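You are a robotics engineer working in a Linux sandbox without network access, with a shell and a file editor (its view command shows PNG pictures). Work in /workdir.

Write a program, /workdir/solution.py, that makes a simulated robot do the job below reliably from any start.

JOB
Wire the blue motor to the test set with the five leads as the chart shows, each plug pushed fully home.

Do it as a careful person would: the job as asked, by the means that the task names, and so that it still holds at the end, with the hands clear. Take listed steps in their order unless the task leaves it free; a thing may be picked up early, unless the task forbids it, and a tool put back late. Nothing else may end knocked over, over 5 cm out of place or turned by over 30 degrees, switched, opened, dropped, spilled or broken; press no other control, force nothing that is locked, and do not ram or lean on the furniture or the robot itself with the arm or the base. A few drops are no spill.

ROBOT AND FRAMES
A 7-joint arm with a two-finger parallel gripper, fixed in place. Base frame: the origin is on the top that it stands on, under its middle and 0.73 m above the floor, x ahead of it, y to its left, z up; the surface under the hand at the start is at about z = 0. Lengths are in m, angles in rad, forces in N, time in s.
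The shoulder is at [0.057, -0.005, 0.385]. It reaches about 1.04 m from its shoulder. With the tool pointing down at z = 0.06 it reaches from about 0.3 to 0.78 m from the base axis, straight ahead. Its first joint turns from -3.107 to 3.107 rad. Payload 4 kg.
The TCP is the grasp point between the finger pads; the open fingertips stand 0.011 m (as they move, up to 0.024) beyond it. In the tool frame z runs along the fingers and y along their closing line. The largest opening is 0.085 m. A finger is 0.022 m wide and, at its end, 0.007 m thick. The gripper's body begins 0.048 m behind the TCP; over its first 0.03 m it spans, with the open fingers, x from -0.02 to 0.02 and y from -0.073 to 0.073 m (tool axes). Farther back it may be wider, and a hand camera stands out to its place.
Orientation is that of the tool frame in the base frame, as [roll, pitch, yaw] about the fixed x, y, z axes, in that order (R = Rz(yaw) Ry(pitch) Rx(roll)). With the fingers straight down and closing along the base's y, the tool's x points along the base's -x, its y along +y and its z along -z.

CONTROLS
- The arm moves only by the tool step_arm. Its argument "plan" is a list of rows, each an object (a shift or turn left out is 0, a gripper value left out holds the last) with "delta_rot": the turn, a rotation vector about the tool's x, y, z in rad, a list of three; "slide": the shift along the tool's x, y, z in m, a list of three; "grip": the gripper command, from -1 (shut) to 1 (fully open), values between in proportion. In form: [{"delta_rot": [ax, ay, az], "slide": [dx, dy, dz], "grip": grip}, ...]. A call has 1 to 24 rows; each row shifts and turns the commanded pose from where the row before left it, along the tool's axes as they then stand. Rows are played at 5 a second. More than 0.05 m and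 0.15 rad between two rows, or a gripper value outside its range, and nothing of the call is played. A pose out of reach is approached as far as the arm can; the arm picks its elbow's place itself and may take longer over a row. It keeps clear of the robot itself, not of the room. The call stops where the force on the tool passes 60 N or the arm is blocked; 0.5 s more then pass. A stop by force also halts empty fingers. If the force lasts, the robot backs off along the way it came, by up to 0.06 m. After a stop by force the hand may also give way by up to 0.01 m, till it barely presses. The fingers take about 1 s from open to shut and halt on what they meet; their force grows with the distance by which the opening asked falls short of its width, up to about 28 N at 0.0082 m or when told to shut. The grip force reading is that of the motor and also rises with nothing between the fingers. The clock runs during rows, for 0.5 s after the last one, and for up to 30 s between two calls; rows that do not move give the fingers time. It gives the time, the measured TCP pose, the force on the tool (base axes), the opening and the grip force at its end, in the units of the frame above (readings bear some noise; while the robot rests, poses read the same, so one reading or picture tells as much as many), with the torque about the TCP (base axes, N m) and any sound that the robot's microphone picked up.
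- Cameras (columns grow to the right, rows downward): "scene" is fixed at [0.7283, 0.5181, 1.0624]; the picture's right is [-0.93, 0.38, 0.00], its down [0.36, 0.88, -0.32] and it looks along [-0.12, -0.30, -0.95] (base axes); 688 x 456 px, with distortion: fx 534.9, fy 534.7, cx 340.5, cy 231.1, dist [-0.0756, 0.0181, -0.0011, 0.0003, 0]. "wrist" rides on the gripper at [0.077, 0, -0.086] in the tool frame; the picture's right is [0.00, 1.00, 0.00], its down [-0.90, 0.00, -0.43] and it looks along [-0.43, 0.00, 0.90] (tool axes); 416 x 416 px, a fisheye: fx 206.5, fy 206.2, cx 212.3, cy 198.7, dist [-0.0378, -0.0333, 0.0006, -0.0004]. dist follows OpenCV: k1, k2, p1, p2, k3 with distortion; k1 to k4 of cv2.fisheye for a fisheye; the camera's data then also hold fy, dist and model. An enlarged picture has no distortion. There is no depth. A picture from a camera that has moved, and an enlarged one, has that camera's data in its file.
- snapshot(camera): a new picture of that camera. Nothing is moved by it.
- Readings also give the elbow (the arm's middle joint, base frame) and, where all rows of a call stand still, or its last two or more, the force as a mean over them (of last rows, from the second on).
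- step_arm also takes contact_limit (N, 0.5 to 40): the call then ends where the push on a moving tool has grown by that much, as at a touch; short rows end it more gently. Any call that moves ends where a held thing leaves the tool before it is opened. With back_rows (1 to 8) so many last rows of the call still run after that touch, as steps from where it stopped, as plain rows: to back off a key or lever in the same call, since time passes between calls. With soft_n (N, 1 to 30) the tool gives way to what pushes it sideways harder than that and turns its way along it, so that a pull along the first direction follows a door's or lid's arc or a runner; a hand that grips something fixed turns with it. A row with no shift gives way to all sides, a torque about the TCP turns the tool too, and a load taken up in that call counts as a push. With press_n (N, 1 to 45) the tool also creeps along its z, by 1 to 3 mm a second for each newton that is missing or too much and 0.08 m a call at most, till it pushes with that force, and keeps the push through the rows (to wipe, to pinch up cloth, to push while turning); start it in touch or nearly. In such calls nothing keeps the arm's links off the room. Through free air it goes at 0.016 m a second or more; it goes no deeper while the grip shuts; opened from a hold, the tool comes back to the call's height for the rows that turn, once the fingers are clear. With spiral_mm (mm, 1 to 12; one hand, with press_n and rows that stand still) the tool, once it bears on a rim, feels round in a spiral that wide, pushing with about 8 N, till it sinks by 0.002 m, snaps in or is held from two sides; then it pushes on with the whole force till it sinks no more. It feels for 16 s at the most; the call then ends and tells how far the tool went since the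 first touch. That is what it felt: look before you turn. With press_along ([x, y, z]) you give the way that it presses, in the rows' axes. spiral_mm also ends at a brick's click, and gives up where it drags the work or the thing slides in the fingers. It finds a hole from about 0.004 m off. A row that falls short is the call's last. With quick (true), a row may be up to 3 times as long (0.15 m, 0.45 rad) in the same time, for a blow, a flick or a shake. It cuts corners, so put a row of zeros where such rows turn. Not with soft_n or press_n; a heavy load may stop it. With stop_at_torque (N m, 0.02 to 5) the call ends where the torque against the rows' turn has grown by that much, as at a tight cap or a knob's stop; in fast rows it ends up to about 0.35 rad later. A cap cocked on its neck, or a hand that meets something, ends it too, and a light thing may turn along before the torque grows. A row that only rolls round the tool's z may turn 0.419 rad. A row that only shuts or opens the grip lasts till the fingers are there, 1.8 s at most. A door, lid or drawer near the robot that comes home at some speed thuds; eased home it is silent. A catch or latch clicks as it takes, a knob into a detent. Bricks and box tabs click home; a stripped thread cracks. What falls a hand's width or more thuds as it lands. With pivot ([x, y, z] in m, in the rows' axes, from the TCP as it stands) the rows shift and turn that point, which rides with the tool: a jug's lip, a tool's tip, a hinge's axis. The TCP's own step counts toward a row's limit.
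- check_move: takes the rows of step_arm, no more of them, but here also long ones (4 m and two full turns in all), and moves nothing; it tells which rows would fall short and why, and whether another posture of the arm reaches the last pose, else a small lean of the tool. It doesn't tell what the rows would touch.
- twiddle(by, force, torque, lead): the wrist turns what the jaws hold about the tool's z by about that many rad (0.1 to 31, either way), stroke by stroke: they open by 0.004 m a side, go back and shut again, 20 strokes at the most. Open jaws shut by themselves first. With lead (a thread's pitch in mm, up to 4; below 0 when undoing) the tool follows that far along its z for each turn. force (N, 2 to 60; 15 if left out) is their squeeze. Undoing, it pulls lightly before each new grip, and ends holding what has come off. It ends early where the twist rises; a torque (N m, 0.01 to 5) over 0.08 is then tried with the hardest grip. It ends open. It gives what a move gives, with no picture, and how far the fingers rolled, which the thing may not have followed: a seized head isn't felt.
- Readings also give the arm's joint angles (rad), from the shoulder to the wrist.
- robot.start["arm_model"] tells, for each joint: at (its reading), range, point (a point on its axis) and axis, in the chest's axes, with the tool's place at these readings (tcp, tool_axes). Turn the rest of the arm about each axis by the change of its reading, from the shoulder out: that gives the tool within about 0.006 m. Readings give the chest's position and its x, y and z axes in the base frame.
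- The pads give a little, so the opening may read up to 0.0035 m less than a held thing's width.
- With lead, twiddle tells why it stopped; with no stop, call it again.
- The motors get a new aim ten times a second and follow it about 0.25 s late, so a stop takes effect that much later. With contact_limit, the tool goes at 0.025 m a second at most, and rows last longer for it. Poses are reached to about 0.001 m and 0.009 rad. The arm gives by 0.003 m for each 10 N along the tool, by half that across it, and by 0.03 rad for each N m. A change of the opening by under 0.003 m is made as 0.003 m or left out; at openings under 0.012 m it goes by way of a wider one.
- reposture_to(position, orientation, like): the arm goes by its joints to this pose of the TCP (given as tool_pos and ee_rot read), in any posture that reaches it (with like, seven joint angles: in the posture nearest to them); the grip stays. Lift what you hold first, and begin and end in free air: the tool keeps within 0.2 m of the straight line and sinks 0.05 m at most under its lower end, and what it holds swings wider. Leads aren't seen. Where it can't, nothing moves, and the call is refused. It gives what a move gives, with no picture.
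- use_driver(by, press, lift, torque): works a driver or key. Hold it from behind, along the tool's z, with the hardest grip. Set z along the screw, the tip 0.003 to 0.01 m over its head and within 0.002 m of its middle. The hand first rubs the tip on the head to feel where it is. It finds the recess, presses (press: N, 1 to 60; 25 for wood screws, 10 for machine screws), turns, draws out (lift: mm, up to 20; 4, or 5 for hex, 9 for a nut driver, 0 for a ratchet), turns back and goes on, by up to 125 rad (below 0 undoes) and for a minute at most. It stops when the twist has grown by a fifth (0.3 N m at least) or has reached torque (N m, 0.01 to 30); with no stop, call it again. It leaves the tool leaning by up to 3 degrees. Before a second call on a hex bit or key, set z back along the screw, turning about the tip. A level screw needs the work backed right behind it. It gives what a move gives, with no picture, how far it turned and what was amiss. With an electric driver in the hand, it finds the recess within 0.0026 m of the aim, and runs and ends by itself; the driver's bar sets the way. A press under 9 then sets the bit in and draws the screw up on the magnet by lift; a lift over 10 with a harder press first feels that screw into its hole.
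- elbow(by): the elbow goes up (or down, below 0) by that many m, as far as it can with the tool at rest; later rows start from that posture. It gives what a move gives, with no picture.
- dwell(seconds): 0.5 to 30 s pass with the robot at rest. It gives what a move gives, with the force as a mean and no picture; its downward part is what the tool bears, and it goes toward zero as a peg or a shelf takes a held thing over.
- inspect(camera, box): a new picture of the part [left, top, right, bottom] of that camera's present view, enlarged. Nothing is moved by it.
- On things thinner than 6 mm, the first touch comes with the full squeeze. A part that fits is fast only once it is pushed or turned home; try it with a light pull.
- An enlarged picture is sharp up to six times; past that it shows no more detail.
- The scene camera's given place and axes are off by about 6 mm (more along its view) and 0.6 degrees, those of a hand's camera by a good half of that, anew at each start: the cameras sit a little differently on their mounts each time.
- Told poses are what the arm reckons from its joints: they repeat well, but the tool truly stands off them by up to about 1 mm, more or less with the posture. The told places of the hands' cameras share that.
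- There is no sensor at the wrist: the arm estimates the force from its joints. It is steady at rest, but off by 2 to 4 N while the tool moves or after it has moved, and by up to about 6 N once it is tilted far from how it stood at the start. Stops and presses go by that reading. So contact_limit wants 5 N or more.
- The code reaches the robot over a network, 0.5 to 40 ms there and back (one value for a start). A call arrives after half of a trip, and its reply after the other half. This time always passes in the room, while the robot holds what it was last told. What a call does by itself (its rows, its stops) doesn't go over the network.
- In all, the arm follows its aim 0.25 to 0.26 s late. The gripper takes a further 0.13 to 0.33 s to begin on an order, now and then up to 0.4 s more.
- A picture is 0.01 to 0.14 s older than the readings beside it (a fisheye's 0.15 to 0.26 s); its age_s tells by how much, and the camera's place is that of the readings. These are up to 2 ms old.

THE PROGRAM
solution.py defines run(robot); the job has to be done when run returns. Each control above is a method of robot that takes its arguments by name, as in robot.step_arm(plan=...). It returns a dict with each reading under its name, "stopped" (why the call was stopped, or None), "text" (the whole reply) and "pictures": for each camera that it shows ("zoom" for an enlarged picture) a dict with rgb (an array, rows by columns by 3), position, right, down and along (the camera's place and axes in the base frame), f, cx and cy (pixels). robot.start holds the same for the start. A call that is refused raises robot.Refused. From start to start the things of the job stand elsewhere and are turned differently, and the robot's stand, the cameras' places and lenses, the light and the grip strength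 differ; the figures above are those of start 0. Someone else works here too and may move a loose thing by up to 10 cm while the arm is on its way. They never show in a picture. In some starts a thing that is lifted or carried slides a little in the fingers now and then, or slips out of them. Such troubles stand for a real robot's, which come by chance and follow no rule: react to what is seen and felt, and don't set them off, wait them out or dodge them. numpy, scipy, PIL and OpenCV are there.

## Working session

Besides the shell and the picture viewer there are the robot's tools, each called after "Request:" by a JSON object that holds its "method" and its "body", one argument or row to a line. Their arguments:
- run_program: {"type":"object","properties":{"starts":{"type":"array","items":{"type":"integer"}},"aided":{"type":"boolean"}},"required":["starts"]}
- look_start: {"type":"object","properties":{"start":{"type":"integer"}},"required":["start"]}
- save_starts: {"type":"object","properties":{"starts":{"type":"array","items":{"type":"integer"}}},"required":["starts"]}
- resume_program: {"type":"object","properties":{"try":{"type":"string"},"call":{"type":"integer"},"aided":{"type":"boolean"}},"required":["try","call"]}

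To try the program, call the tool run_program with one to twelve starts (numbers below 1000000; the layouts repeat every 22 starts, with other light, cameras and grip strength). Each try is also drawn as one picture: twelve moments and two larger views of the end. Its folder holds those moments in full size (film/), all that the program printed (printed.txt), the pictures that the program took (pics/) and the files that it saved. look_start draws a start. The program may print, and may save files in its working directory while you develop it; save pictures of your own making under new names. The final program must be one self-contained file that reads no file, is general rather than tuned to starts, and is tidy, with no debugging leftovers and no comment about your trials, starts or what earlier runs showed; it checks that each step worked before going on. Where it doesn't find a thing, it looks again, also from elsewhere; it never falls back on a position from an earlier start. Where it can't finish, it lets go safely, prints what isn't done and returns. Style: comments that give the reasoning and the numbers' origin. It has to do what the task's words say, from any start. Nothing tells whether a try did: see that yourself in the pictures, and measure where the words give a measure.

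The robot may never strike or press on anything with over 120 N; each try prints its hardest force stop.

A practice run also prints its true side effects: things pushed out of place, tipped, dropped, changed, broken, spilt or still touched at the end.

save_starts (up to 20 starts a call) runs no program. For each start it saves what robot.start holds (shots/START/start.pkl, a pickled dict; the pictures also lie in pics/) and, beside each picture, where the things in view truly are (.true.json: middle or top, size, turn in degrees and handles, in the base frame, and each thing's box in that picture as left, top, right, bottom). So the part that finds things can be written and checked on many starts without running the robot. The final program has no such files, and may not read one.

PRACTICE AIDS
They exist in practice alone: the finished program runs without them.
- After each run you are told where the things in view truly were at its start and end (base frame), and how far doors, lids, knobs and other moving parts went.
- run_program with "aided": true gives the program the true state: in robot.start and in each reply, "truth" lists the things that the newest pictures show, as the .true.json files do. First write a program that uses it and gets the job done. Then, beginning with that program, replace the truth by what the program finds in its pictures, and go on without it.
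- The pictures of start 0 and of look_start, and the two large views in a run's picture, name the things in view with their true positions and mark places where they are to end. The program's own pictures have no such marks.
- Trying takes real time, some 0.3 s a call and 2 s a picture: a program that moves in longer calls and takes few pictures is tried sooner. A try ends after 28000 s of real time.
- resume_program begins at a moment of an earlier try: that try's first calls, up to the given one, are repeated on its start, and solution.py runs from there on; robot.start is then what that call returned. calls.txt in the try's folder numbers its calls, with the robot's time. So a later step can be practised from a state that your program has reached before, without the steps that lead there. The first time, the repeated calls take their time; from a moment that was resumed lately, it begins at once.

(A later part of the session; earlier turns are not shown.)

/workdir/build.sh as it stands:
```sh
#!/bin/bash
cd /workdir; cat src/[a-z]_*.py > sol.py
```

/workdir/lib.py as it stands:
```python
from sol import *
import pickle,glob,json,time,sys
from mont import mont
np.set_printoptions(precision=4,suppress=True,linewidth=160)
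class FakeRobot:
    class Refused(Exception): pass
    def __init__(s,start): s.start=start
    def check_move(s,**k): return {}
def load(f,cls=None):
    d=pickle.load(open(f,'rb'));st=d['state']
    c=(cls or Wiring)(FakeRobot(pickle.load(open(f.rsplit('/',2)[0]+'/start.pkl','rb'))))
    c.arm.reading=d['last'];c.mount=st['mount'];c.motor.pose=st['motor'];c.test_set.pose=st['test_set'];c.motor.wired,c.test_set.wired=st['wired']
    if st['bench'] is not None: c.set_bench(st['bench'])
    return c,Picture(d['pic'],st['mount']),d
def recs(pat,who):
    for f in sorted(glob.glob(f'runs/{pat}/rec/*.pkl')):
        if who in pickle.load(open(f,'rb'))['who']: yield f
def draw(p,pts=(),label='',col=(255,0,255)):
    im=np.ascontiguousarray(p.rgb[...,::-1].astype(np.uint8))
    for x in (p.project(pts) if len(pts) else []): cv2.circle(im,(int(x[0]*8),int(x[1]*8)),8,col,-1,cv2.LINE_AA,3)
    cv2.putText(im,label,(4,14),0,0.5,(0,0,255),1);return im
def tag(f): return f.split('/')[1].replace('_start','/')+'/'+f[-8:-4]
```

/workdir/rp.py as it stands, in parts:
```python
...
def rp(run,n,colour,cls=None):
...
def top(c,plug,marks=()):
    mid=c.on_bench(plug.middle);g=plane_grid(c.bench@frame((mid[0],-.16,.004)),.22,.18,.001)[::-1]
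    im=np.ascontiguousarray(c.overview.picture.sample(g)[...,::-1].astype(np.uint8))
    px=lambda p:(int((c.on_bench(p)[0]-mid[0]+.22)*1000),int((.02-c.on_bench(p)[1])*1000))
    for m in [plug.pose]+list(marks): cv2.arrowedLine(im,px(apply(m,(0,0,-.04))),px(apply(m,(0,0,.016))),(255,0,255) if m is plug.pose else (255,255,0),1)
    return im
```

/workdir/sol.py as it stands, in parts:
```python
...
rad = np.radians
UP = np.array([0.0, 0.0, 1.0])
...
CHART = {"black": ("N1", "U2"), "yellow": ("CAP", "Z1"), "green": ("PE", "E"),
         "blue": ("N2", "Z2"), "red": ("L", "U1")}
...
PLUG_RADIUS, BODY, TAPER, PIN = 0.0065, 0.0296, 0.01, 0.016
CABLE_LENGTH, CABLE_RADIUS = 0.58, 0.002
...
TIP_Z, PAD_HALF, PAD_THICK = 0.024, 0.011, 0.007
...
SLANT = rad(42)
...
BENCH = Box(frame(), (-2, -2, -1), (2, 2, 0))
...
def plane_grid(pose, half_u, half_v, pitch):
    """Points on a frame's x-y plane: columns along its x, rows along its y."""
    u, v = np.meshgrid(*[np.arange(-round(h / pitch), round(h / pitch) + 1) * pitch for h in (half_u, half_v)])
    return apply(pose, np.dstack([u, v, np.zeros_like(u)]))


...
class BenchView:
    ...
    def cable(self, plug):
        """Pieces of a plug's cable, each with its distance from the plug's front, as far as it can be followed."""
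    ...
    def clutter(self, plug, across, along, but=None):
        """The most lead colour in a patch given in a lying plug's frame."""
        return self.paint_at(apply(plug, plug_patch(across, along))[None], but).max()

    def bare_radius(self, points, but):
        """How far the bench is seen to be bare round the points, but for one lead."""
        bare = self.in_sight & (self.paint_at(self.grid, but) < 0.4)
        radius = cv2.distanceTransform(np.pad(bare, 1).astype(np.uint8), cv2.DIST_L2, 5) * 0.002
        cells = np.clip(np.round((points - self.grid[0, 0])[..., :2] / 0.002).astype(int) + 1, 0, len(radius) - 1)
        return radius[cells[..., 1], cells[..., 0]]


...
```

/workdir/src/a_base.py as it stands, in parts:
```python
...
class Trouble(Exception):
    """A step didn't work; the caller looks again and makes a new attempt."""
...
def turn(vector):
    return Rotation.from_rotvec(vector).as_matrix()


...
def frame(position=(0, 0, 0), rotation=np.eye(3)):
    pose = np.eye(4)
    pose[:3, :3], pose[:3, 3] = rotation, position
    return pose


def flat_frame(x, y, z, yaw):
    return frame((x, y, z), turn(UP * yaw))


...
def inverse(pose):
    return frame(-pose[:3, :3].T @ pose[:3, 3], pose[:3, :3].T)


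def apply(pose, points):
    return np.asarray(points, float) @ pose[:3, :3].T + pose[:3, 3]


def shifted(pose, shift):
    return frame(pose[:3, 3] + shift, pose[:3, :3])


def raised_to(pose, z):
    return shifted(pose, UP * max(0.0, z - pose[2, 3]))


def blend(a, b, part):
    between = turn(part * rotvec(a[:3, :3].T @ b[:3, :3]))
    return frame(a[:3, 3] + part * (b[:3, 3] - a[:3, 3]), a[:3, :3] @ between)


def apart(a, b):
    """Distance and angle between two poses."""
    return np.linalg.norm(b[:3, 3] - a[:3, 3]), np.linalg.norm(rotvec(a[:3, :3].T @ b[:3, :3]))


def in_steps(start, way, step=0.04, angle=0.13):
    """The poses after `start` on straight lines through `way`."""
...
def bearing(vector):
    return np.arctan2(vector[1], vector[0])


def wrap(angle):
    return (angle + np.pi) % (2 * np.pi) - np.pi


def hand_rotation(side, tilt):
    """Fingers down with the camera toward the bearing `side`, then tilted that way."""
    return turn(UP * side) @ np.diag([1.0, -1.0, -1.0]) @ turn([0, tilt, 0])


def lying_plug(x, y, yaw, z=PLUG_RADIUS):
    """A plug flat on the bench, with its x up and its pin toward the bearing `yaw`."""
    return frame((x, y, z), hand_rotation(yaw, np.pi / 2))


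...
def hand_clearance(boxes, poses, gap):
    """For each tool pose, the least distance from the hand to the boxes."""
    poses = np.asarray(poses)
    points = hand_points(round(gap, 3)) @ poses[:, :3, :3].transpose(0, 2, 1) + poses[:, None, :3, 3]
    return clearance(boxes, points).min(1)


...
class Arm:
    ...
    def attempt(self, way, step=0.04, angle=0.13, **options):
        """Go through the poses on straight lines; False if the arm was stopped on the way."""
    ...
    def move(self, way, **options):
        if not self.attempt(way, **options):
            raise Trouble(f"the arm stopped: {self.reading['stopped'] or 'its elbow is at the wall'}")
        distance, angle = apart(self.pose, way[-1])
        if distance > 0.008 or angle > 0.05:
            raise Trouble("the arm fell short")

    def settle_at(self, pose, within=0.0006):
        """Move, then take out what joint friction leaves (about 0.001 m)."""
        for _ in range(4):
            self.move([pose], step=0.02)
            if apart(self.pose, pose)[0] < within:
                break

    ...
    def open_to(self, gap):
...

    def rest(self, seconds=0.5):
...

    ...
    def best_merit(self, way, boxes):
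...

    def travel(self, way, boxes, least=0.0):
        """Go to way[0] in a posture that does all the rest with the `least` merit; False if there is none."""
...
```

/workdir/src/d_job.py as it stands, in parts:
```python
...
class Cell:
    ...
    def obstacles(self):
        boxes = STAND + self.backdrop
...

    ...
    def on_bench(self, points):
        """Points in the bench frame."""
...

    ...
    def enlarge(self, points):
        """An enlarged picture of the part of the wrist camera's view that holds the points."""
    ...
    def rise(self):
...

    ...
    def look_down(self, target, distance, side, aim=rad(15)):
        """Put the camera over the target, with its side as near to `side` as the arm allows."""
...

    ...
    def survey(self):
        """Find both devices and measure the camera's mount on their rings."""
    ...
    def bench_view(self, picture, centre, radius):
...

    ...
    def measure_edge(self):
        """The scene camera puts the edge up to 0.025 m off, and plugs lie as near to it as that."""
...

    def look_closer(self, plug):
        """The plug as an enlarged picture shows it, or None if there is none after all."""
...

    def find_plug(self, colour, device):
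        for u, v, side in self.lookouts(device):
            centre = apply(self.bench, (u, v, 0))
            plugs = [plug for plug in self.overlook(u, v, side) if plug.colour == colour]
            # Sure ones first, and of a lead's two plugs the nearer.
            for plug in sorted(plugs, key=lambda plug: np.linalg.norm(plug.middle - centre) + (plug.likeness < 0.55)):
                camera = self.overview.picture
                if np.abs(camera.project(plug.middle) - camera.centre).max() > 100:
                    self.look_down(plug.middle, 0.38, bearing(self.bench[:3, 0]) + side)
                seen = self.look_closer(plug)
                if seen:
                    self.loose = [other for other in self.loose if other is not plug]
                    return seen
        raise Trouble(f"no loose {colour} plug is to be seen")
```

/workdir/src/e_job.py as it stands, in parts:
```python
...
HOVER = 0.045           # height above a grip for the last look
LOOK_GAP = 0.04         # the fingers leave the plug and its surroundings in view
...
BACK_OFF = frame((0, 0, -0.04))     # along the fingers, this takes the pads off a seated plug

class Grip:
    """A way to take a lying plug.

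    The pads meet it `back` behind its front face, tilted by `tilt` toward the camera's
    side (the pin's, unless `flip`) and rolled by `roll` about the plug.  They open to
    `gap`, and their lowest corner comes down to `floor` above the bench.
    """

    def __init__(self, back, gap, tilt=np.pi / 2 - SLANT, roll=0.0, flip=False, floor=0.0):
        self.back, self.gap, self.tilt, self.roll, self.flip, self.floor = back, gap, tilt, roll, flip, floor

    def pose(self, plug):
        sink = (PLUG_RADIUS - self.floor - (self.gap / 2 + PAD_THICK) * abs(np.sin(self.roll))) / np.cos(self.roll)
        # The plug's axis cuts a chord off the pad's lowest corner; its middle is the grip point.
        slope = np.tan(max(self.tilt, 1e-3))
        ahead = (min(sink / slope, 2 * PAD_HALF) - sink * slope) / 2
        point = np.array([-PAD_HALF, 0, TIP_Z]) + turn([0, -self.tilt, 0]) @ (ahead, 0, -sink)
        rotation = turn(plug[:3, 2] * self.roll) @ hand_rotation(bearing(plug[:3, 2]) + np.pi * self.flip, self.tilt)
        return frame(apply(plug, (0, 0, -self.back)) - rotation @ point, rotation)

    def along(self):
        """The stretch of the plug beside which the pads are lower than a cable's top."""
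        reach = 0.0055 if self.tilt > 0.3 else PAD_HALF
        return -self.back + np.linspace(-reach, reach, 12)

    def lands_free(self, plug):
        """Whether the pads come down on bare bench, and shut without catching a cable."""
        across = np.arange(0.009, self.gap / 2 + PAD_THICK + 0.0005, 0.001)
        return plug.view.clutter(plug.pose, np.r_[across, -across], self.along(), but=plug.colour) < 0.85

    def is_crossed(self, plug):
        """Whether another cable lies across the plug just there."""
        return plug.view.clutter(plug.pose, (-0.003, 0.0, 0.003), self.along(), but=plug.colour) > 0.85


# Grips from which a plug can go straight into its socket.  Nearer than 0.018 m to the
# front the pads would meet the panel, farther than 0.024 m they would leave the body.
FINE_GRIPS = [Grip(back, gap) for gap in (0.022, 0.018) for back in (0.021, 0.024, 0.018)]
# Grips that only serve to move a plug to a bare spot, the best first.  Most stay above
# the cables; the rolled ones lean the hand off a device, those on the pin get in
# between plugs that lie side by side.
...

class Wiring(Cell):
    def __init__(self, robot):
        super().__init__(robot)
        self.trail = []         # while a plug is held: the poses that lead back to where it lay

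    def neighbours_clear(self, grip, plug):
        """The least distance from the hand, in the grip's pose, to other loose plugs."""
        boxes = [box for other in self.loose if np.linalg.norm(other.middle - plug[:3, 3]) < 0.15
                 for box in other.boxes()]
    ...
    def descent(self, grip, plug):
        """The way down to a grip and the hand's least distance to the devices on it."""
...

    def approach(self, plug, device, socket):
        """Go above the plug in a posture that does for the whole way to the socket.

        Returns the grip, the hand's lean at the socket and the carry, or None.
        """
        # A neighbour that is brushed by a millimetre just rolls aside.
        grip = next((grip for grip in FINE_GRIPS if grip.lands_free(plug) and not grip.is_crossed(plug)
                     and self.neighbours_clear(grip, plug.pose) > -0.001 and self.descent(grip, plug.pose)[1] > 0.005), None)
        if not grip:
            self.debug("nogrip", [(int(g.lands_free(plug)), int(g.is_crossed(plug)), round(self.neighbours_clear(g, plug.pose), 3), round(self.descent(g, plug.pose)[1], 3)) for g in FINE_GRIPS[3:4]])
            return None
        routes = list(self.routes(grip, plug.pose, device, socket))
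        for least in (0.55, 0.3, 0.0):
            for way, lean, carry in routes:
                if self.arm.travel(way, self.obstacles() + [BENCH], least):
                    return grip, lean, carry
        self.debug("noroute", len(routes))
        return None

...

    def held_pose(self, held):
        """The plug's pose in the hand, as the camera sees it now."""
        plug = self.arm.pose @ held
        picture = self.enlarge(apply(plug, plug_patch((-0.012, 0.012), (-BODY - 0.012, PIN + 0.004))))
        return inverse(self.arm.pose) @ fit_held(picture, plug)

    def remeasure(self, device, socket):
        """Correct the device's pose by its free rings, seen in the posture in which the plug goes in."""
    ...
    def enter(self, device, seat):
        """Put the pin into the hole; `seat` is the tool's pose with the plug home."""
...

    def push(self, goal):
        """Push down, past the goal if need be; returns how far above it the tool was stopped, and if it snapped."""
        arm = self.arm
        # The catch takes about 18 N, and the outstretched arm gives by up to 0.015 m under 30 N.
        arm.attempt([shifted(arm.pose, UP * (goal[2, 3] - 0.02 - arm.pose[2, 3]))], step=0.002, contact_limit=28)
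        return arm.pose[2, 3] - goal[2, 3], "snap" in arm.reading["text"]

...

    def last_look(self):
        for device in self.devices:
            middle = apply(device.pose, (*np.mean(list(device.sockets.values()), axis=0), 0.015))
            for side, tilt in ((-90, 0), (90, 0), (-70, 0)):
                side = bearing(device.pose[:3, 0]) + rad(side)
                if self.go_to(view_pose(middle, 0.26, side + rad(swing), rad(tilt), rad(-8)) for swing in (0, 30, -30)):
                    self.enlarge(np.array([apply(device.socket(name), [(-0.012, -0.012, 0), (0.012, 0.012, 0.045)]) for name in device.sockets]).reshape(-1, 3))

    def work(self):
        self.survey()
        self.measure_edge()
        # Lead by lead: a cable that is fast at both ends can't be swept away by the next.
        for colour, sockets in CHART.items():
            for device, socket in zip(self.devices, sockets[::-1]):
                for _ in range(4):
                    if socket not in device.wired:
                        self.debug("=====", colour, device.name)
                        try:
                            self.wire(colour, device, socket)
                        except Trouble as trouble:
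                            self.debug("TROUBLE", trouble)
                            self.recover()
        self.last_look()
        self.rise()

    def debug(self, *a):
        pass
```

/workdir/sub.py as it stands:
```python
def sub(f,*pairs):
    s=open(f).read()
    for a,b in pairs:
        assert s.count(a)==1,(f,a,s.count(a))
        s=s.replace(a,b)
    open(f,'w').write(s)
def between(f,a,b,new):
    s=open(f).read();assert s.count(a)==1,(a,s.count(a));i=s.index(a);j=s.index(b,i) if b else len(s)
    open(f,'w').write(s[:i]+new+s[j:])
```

View /workdir/v/m.png

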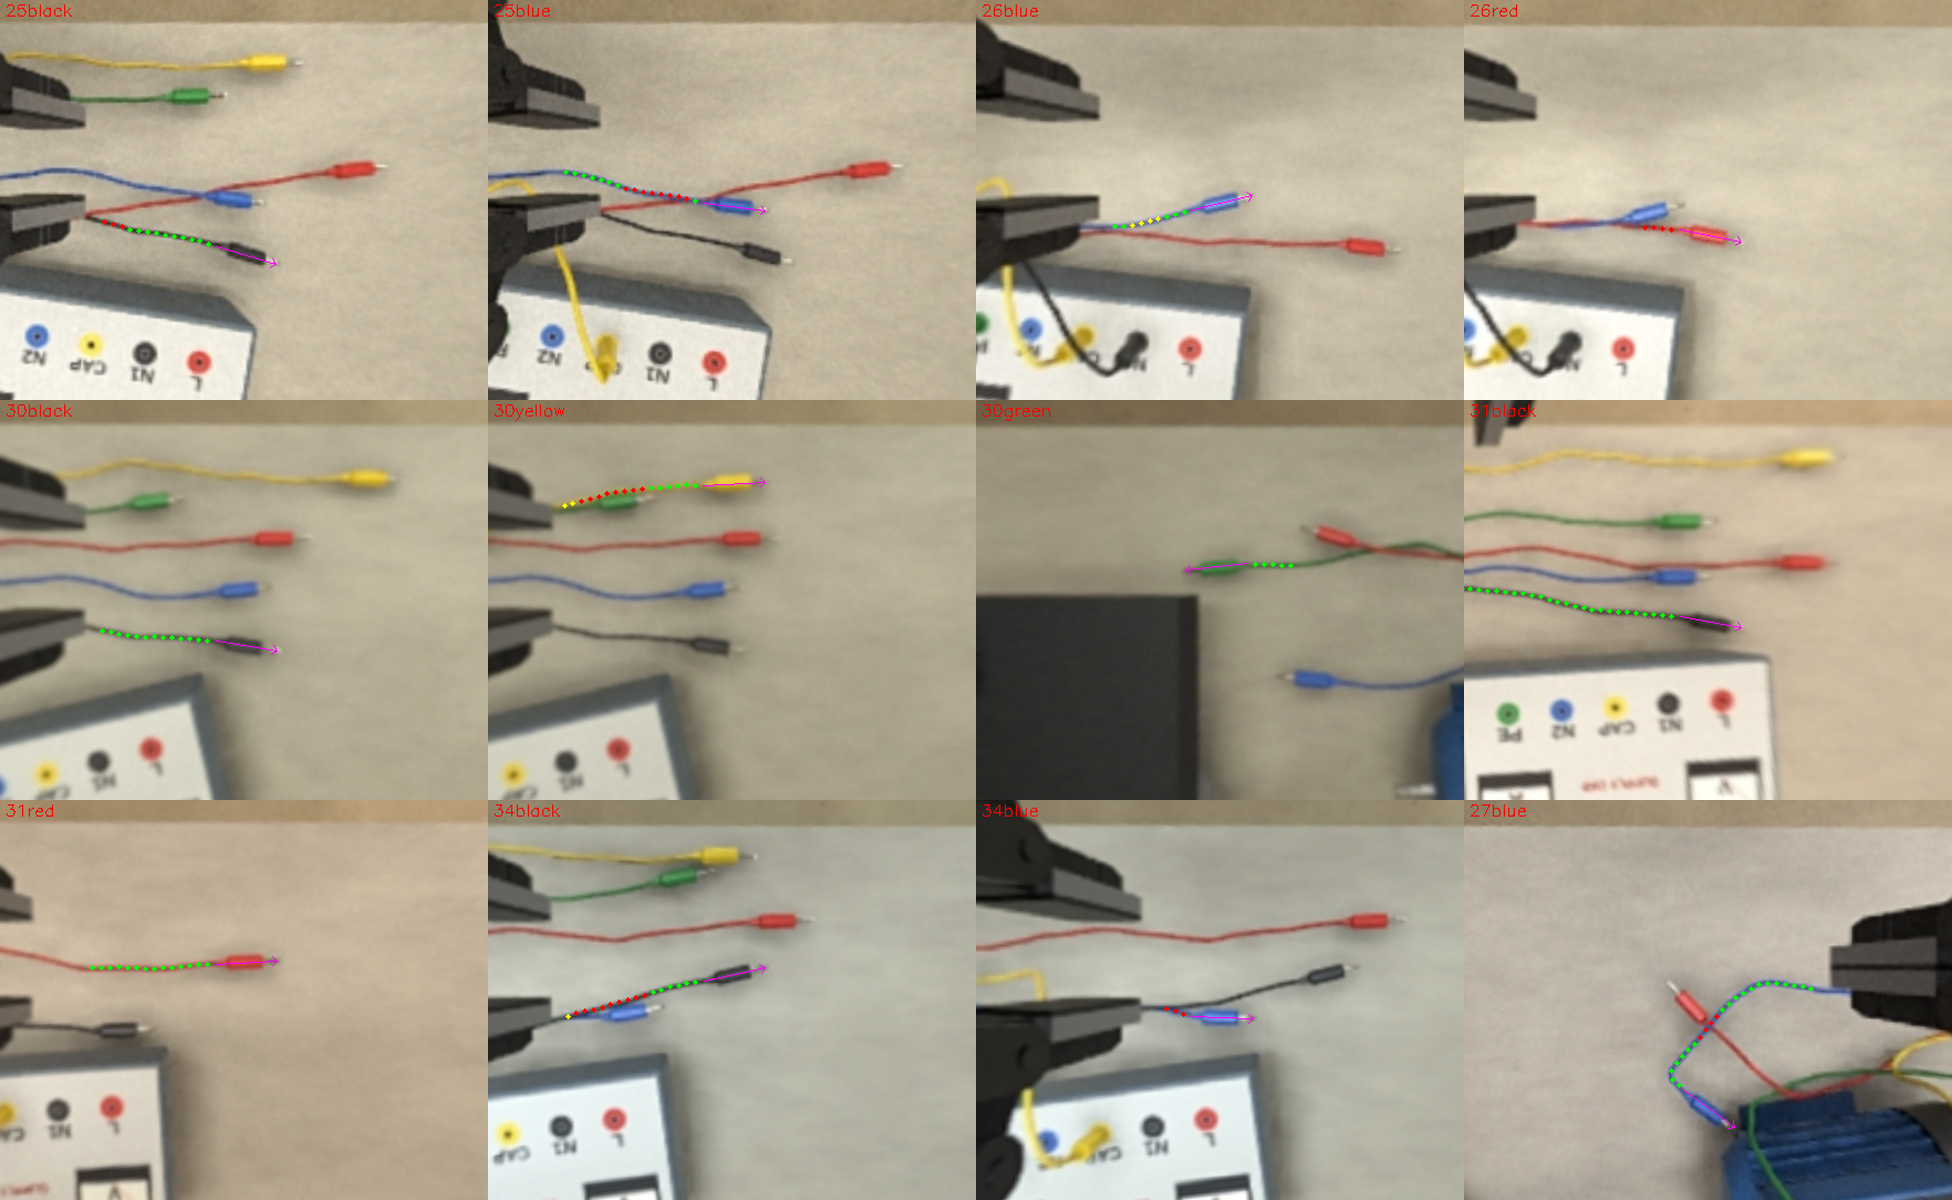

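```bash
cd /workdir && cat > t.py <<'E'
from sub import *
E='src/e_job.py'
between(E,'class Grip:','class Wiring(Cell)','''class Grip:
    """A way to take a lying plug, or a piece of its cable.

    The pads meet it `back` behind its front face, tilted by `tilt` toward the camera's
    side (the pin's, unless `flip`) and rolled by `roll` about the plug.  They open to
    `gap`, and their lowest corner comes down to `floor` above the bench.
    """

    def __init__(self, back, gap, tilt=np.pi / 2 - SLANT, roll=0.0, flip=False, floor=0.0):
        self.back, self.gap, self.tilt, self.roll, self.flip, self.floor = back, gap, tilt, roll, flip, floor

    def pose(self, plug):
        sink = (plug[2, 3] - self.floor - (self.gap / 2 + PAD_THICK) * abs(np.sin(self.roll))) / np.cos(self.roll)
        # The plug's axis cuts a chord off the pad's lowest corner; its middle is the grip point.
        slope = np.tan(max(self.tilt, 1e-3))
        ahead = (min(sink / slope, 2 * PAD_HALF) - sink * slope) / 2
        point = np.array([-PAD_HALF, 0, TIP_Z]) + turn([0, -self.tilt, 0]) @ (ahead, 0, -sink)
        rotation = turn(plug[:3, 2] * self.roll) @ hand_rotation(bearing(plug[:3, 2]) + np.pi * self.flip, self.tilt)
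        return frame(apply(plug, (0, 0, -self.back)) - rotation @ point, rotation)

    def along(self):
        """The stretch of the plug beside which the pads are lower than a cable's top."""
        reach = 0.0055 if self.tilt > 0.5 else PAD_HALF
        return -self.back + np.linspace(-reach, reach, 12)

    def lands_free(self, plug):
        """Whether the pads come down on bare bench, and shut without catching a cable."""
        across = np.arange(plug.pose[2, 3] + 0.0025, self.gap / 2 + PAD_THICK + 0.0005, 0.001)
        return plug.view.clutter(plug.pose, np.r_[across, -across], self.along(), but=plug.colour) < 0.85

    def is_crossed(self, plug):
        """Whether another cable lies across the plug just there."""
        return plug.view.clutter(plug.pose, (-0.003, 0.0, 0.003), self.along(), but=plug.colour) > 0.85


# Grips from which a plug can go straight into its socket.  Nearer than 0.018 m to the
# front the pads would meet the panel, farther than 0.024 m they would leave the body.
FINE_GRIPS = [Grip(back, gap) for gap in (0.022, 0.018) for back in (0.021, 0.024, 0.018)]
# Grips that only serve to move a plug to a bare spot, the best first.  A tilt adds reach,
# a roll leans the hand off a device, and a floor keeps the pads above cables.
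TILTS = ((0, False), (20, False), (0, True), (20, True), (35, False), (48, False), (35, True))
BODY_GRIPS = [Grip(back, 0.018, rad(tilt), rad(roll), flip, floor)
              for rolls, floor in (((0,), 0.0), ((12, -12), 0.0), ((0,), 0.0045))
              for tilt, flip in TILTS for back in (0.015, 0.023, 0.008) for roll in rolls if tilt <= 20 or not floor]
CABLE_GRIPS = [Grip(0.0, 0.013, rad(tilt), flip=flip) for tilt, flip in TILTS[:5]]


''')
sub(E,('''        self.trail = []         # while a plug is held: the poses that lead back to where it lay
''','''        self.trail = []         # while a lead is held: the poses that lead back to where it lay
        self.misses = []        # tool poses of grips that didn't work

    def has_missed(self, pose):
        return any(distance < 0.007 and angle < 0.2 for distance, angle in (apart(pose, miss) for miss in self.misses))

    def tether_allows(self, colour, points, length):
        """Whether the points are in reach of that much cable from the lead's seated plug, if it has one."""
        tops = [apply(device.socket(name), UP * (BODY + TAPER)) for device in self.devices
                for name, wired in device.wired.items() if wired == colour]
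        # The bends at both ends and round the devices take up 0.08 m.
        return np.all([np.linalg.norm(points - top, axis=-1) < length - 0.08 for top in tops], axis=0)
'''))
between(E,'    def approach(self','    def held_pose(self','''    def approach(self, plug, device, socket, just_laid):
        """Go above the plug in a posture that does for the whole way to the socket.

        Returns the grip, the hand's lean at the socket and the carry, or None.
        """
        def suits(grip):
            # Where the plug was just laid, what looks like a cable beside it hangs in the air.
            # A neighbour that is brushed by a millimetre just rolls aside.
            return ((just_laid or grip.lands_free(plug) and not grip.is_crossed(plug))
                    and not self.has_missed(grip.pose(plug.pose))
                    and self.neighbours_clear(grip, plug.pose) > -0.001 and self.descent(grip, plug.pose)[1] > 0.005)

        grip = next(filter(suits, sorted(FINE_GRIPS, key=lambda grip: not grip.lands_free(plug))), None)
        if not grip:
            self.debug("nogrip", [(int(g.lands_free(plug)), int(g.is_crossed(plug)), round(1000 * self.neighbours_clear(g, plug.pose)), round(1000 * self.descent(g, plug.pose)[1])) for g in FINE_GRIPS[3:4]])
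            return None
        routes = list(self.routes(grip, plug.pose, device, socket))
        for least in (0.55, 0.3, 0.0):
            for way, lean, carry in routes:
                if self.arm.travel(way, self.obstacles() + [BENCH], least):
                    return grip, lean, carry
        self.debug("noroute", len(routes))
        return None

    def look_again(self, plug, grip):
        """From above the plug: go down till the camera is close, and tell exactly where the plug is."""
        self.arm.open_to(LOOK_GAP)
        self.arm.move([shifted(grip.pose(plug.pose), UP * HOVER)])
        self.arm.rest()
        seen = self.look_closer(plug)
        if not seen or np.linalg.norm(seen.middle - plug.middle) > 0.008 or abs(wrap(seen.yaw - plug.yaw)) > 0.25:
            raise Trouble(f"the {plug.colour} plug is not where it was")
        return seen

    def pick_up(self, plug, grip):
        """From above a plug or a piece of cable: go down and shut.  Returns its pose in the hand."""
        arm, pose = self.arm, grip.pose(plug.pose)
        self.misses.append(pose)
        arm.open_to(grip.gap)
        arm.move([shifted(pose, UP * 0.03)])
        arm.settle_at(shifted(pose, UP * 0.016))
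        # A touch on the bench fixes the plug's depth in the pads better than the told pose does.
        arm.attempt([shifted(pose, -UP * (0.0 if grip.floor else 0.004))], step=0.004, contact_limit=7)
        if arm.pose[2, 3] - pose[2, 3] > 0.0028:
            raise Trouble("the fingers landed on something")
        arm.open_to(0)
        self.trail = [arm.pose]
        if abs(arm.gap - 2 * plug.pose[2, 3]) > 0.002:
            raise Trouble(f"the fingers didn't get the {plug.colour} lead alone")
        self.misses.pop()
        return inverse(pose) @ plug.pose

    def carry(self, way):
        self.trail += way
        self.arm.move(way, step=0.025, angle=0.1)

    def put_down(self, pose):
        """Lower what is held to the pose, let go and lift the fingers off it."""
        self.arm.attempt([shifted(pose, UP * 0.001)], step=0.005, contact_limit=7)
        self.arm.open_to(self.arm.gap + 0.009)
        self.trail = []
        self.arm.attempt([shifted(self.arm.pose, UP * 0.03)], step=0.015)

    def bare_spots(self, plug, device, socket):
        """Poses near the plug from which it could go straight to its socket, the best first."""
        way_out = bearing(self.bench[:3, 0]) + (np.pi if device is self.motor else 0)
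        shifts = np.arange(-0.2, 0.201, 0.01)
        trials = np.array(list(itertools.product(shifts, shifts, rad([0, 15, -15, 30, -30]))))
        fronts = apply(flat_frame(*plug.pose[:3, 3], way_out), trials * (1, 1, 0))
        pins = np.c_[np.cos(way_out + trials[:, 2]), np.sin(way_out + trials[:, 2]), np.zeros(len(trials))]
        # The pads need 0.02 m to each side of the body, the pin and the tail half as much.
        along, need = np.array([(0.012, 0.01), (-0.008, 0.017), (-0.02, 0.021), (-0.032, 0.019), (-0.05, 0.008)]).T
        points = fronts[:, None] + along[:, None] * pins[:, None]
        spare = (self.overview.bare_radius(points, plug.colour) - need).min(1)
        inland = -self.on_bench(points)[..., 1].max(1)
        # Sideways is best: forward drags the cable, and back lays it in loops.  Every grip
        # reaches from 0.33 to 0.76 m.
        radius = np.linalg.norm(fronts, axis=1)
        merit = (np.minimum(spare, 0.012) - 0.08 * np.hypot(1.2 * trials[:, 0], trials[:, 1]) - 0.008 * np.abs(trials[:, 2])
                 + 0.15 * np.minimum(inland, 0.09) - 0.05 * np.abs(radius - np.clip(radius, 0.33, 0.76)))
        allowed = ((spare > -0.003) & (inland > 0.045) & self.tether_allows(plug.colour, points[:, -1], CABLE_LENGTH)
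                   & (np.hypot(*trials[:, :2].T) + 0.05 * np.abs(trials[:, 2]) > 0.015))
        grip, judged = FINE_GRIPS[0], []
        for i in np.flatnonzero(allowed)[np.argsort(-merit[allowed])]:
            spot = lying_plug(*fronts[i, :2], way_out + trials[i, 2])
            if (all(np.linalg.norm(fronts[i] - other) > 0.035 for other in judged)
                    and hand_clearance(self.obstacles(), [grip.pose(spot)], LOOK_GAP).min() > 0.018):
                judged.append(fronts[i])
                if any(self.arm.best_merit(way, self.obstacles() + [BENCH]) > 0.25
                       for way, _, _ in self.routes(grip, spot, device, socket)):
                    yield spot

    def holds(self, plug):
        """Ways to take a lead in order to move its plug, the surest first.

        Each is a grip, what it takes, and how far that lies behind the plug's front.
        """
        def risk(hold):
            grip, piece, back = hold
            return (max(0.0, 0.001 - self.neighbours_clear(grip, piece.pose)) / 0.001 + 3 * grip.is_crossed(piece)
                    + (1 + 4 * grip.tilt if grip.floor else 3 * (not grip.lands_free(piece)))
                    + 4 * self.has_missed(grip.pose(piece.pose)) + 5 * back * (1 + 2 * grip.tilt))

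        def feasible(hold):
            way, room = self.descent(hold[0], hold[1].pose)
            return room > 0.004 and self.arm.best_merit(way, self.obstacles() + [BENCH]) > 0

        holds = sorted(((grip, plug, 0.0) for grip in BODY_GRIPS), key=risk)
        yield from filter(feasible, [hold for hold in holds if risk(hold) < 2])
        holds = [hold for hold in holds if risk(hold) >= 2]
        holds += [(grip, piece, back) for back, piece in self.look_along(plug)[1::2] for grip in CABLE_GRIPS]
        yield from filter(feasible, sorted(holds, key=risk))

    def moves_aside(self, plug, spots):
        """Plans that bring a plug to one of the spots: the grip, what it takes, the way down and the way on."""
        for grip, piece, back in self.holds(plug):
            down = self.descent(grip, piece.pose)[0]
            for spot in spots:
                end = grip.pose(spot @ frame((piece.pose[2, 3] - spot[2, 3], 0, -back)))
                if back:
                    # Hanging by its cable the plug touches down pin first, and is laid as the hand goes back.
                    over = shifted(end, UP * (back + PIN) + spot[:3, 2] * (back + PIN))
                    way = [shifted(down[-1], UP * 0.02), raised_to(blend(down[-1], over, 0.5), over[2, 3] + 0.015),
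                           shifted(over, UP * 0.01), shifted(end, UP * 0.015)]
                else:
                    # The last bit goes pin first, which lays the cable straight behind the plug.
                    way = [shifted(down[-1], UP * 0.025), shifted(end, UP * 0.025 - spot[:3, 2] * 0.02), shifted(end, UP * 0.01)]
                if (hand_clearance(self.obstacles(), in_steps(way[0], way[1:] + [end], step=0.02), grip.gap).min() > 0.004
                        and (not back or self.tether_allows(plug.colour, over[:3, 3], CABLE_LENGTH + 0.06 - back))):
                    yield grip, piece, down, way + [end]

    def move_aside(self, plug, spots):
        """Lay a plug at one of the spots."""
        for grip, piece, down, way in self.moves_aside(plug, list(itertools.islice(spots, 4))):
            if self.arm.travel(down + way, self.obstacles() + [BENCH]):
                self.debug("rough", vars(grip), self.on_bench([plug.pose[:3, 3], piece.pose[:3, 3], way[-1][:3, 3]])[:, :2].round(2).tolist())
                self.pick_up(self.look_again(plug, grip) if piece is plug else piece, grip)
                self.misses.append(down[-1])
                self.carry(way[:-1])
                self.put_down(way[-1])
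                self.misses.pop()
                return
        raise Trouble(f"there is no way to get at the {plug.colour} plug")

''')
between(E,'    def push(self','    def last_look(self','''    def push(self, goal, force=28):
        """Push down, past the goal if need be; returns how far above it the tool has stopped."""
        arm = self.arm
        # The catch takes about 18 N, and the outstretched arm gives by up to 0.015 m under 30 N.
        arm.attempt([shifted(arm.pose, UP * (goal[2, 3] - force / 1400 - arm.pose[2, 3]))], step=0.002, contact_limit=force)
        return arm.pose[2, 3] - goal[2, 3]

    def press_shoulder(self, home, seat):
        """Push a standing plug by its shoulder, and feel whether that ends as low as it is at home."""
        arm = self.arm
        # The pads' lowest corners, 0.009 m apart, touch the shoulder's cone 0.0022 m above the body.
        goal = frame(apply(home, (0, 0, -BODY - 0.0022)) - seat[:3, :3] @ (PAD_HALF, 0, TIP_Z), seat[:3, :3])
        arm.open_to(0.022)
        arm.move([raised_to(arm.pose, goal[2, 3] + 0.009)], step=0.01)
        for pushes in range(4):
            arm.settle_at(shifted(goal, UP * 0.009))
            arm.open_to(0.009)
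            short = self.push(goal, force=7)
            self.debug("touch", round(short * 1000, 1))
            if pushes and abs(short) < 0.0015 or short < -0.003 or pushes == 3:
                return abs(short) < 0.0015
            arm.open_to(0)
            self.push(goal)
            arm.open_to(0.013)

    def push_home(self, home, seat, meant):
        """Push the entered plug to its stop, and let go; `meant` is its pose in a fresh grip."""
        arm = self.arm
        short = self.push(seat)
        snapped = "snap" in arm.reading["text"]
        self.debug("push", snapped, round(short * 1000, 1))
        # A tool that stops low has slid down the plug; one that stops high has met something.
        if not (snapped and abs(short) < 0.0013) and not self.press_shoulder(home, seat):
            arm.open_to(0.022)
            arm.move([shifted(home @ inverse(meant), UP * 0.004)], step=0.005)
            arm.open_to(0)
            raise Trouble("the plug didn't go home")
        arm.open_to(0.022)
        self.trail = []

    def wire(self, plug, device, socket, grip, lean, carry):
        """From above a plug: take it to its socket and push it home."""
        arm = self.arm
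        meant = self.pick_up(self.look_again(plug, grip), grip)
        self.carry(carry)
        arm.rest()
        self.remeasure(device, socket)
        held = self.held_pose(meant)
        self.debug("over", meant, held)
        home = device.socket(socket) @ frame(rotation=hand_rotation(lean, 0))
        seat = home @ inverse(held)
        self.enter(device, seat)
        self.push_home(home, seat, meant)
        device.wired[socket] = plug.colour
        arm.attempt([arm.pose @ BACK_OFF], step=0.02)

    def recover(self):
        """Take a lead that is still held back to where it lay, and free the hand."""
        arm = self.arm
        if self.trail and arm.gap > 0.002:
            nearest = int(np.argmin([apart(arm.pose, pose)[0] for pose in self.trail]))
            if nearest > 0:
                arm.attempt([shifted(arm.pose, UP * 0.025)], step=0.005)     # a pin comes out of its hole straight
                arm.attempt(self.trail[nearest:0:-1], step=0.025, angle=0.1)
            self.put_down(self.trail[0])
        self.trail = []
        self.rise()

    def connect(self, colour, device, socket):
        """Get a plug of that colour into the socket, in as many attempts as are worth making."""
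        just_laid = False
        for _ in range(7):
            self.debug("=====", colour, device.name)
            try:
                plug = self.find_plug(colour, device)
                plan = self.approach(plug, device, socket, just_laid)
                if plan:
                    self.wire(plug, device, socket, *plan)
                    return
                self.move_aside(plug, self.bare_spots(plug, device, socket))
                just_laid = True
            except Trouble as trouble:
                self.debug("TROUBLE", trouble)
                just_laid = False
                self.recover()

''')
between(E,'    def work(self','    def debug(self','''    def work(self):
        self.survey()
        self.measure_edge()
        # Lead by lead: a cable that is fast at both ends can't be swept away by the next.
        for colour, sockets in CHART.items():
            for device, socket in zip(self.devices, sockets[::-1]):
                self.connect(colour, device, socket)
        self.last_look()
        self.rise()

''')
sub('src/d_job.py',('''    def find_plug(self''','''    def look_along(self, plug):
        """The pieces of a plug's cable, from an enlarged picture in which the fingers hide none of it."""
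        middle = apply(plug.pose, (0, 0, -0.13))
        if not self.look_down(middle, 0.36, bearing(-self.bench[:3, 1])):
            return []
        picture = self.enlarge(plane_grid(frame(middle), 0.13, 0.13, 0.13).reshape(-1, 3))
        return list(self.bench_view(picture, middle, 0.13).cable(plug))

    def find_plug(self'''))
E
python t.py && ./build.sh && cat > t.py <<'E'
from rp import *
for run,n,col,dv in (('015_start25',84,'black',1),('015_start25',277,'blue',1),('015_start26',369,'blue',1),('015_start26',423,'red',1),('015_start30',102,'black',1),('015_start30',155,'yellow',1),('015_start30',180,'green',0),('015_start31',102,'black',1),('015_start31',561,'red',1),('015_start34',111,'black',1),('015_start34',352,'blue',1),('015_start27',374,'blue',0))[int(sys.argv[1])::2]:
    c,plug=rp(run,n,col);dev=c.devices[dv];sock=CHART[col][1-dv];t=time.time()
    c.look_along=lambda p:list(c.overview.cable(p))
    spots=list(itertools.islice(c.bare_spots(plug,dev,sock),4));t1=time.time()-t
    r='none';k=0
    for grip,piece,down,way in c.moves_aside(plug,spots):
        k+=1;m=c.arm.best_merit(down+way,c.obstacles()+[BENCH])
        if m>0: r=[round(float(v),3) for v in vars(grip).values()],'cable %.2f'%np.linalg.norm(piece.pose[:3,3]-plug.pose[:3,3]),c.on_bench(way[-1][:3,3])[:2].round(2),round(m,2);break
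    print(run[-2:],col,c.on_bench(plug.pose[:3,3])[:2].round(2),[c.on_bench(s[:3,3])[:2].round(2).tolist() for s in spots[:2]],k,r,'t %.0f %.0f'%(t1,time.time()-t),flush=True)
E
export OMP_NUM_THREADS=1; python t.py 0 & python t.py 1; wait
```

```text
25 blue [ 0.14 -0.17] [[0.11, -0.13], [0.07, -0.13]] 2 ([0.0, 0.013, 0.349, 0.0, 0.0, 0.0], 'cable 0.06', array([ 0.01, -0.13]), np.float64(0.54)) t 2 3
25 black [ 0.16 -0.21] [[0.12, -0.11], [0.08, -0.11]] 0 none t 2 4
26 blue [ 0.11 -0.16] [[0.1, -0.13], [0.06, -0.13]] 1 ([0.015, 0.018, 0.349, -0.209, 0.0, 0.0], 'cable 0.00', array([ 0.09, -0.13]), np.float64(0.87)) t 2 3
26 red [ 0.16 -0.2 ] [[0.17, -0.17], [0.15, -0.14]] 0 none t 2 5
30 black [ 0.15 -0.2 ] [[0.07, -0.13], [0.07, -0.17]] 1 ([0.008, 0.018, 0.349, -0.209, 0.0, 0.0], 'cable 0.00', array([ 0.06, -0.13]), np.float64(0.63)) t 1 3
30 yellow [ 0.17 -0.06] [[0.09, -0.13], [0.06, -0.15]] 1 ([0.0, 0.013, 0.349, 0.0, 0.0, 0.0], 'cable 0.06', array([ 0.04, -0.13]), np.float64(0.77)) t 1 3
30 green [-0.56 -0.13] [[-0.53, -0.09], [-0.55, -0.06]] 1 ([0.0, 0.013, 0.349, 0.0, 0.0, 0.0], 'cable 0.07', array([-0.46, -0.09]), np.float64(0.75)) t 1 3
31 black [ 0.13 -0.18] [[0.04, -0.11], [-0.0, -0.12]] 0 none t 1 4
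31 red [ 0.2  -0.13] [[0.19, -0.11], [0.15, -0.11]] 1 ([0.015, 0.018, 0.611, 0.0, 0.0, 0.0], 'cable 0.00', array([ 0.17, -0.11]), np.float64(1.0)) t 2 3
34 black [ 0.18 -0.14] [[0.17, -0.14], [0.14, -0.16]] 1 ([0.023, 0.018, 0.349, 0.0, 0.0, 0.0], 'cable 0.00', array([ 0.15, -0.13]), np.float64(0.23)) t 3 4
34 blue [ 0.09 -0.18] [[0.06, -0.14], [0.09, -0.07]] 0 none t 2 4
27 blue [-0.36 -0.27] [[-0.35, -0.15], [-0.38, -0.13]] 1 ([0.0, 0.013, 0.349, 0.0, 0.0, 0.0], 'cable 0.06', array([-0.29, -0.15]), np.float64(0.72)) t 4 5
```

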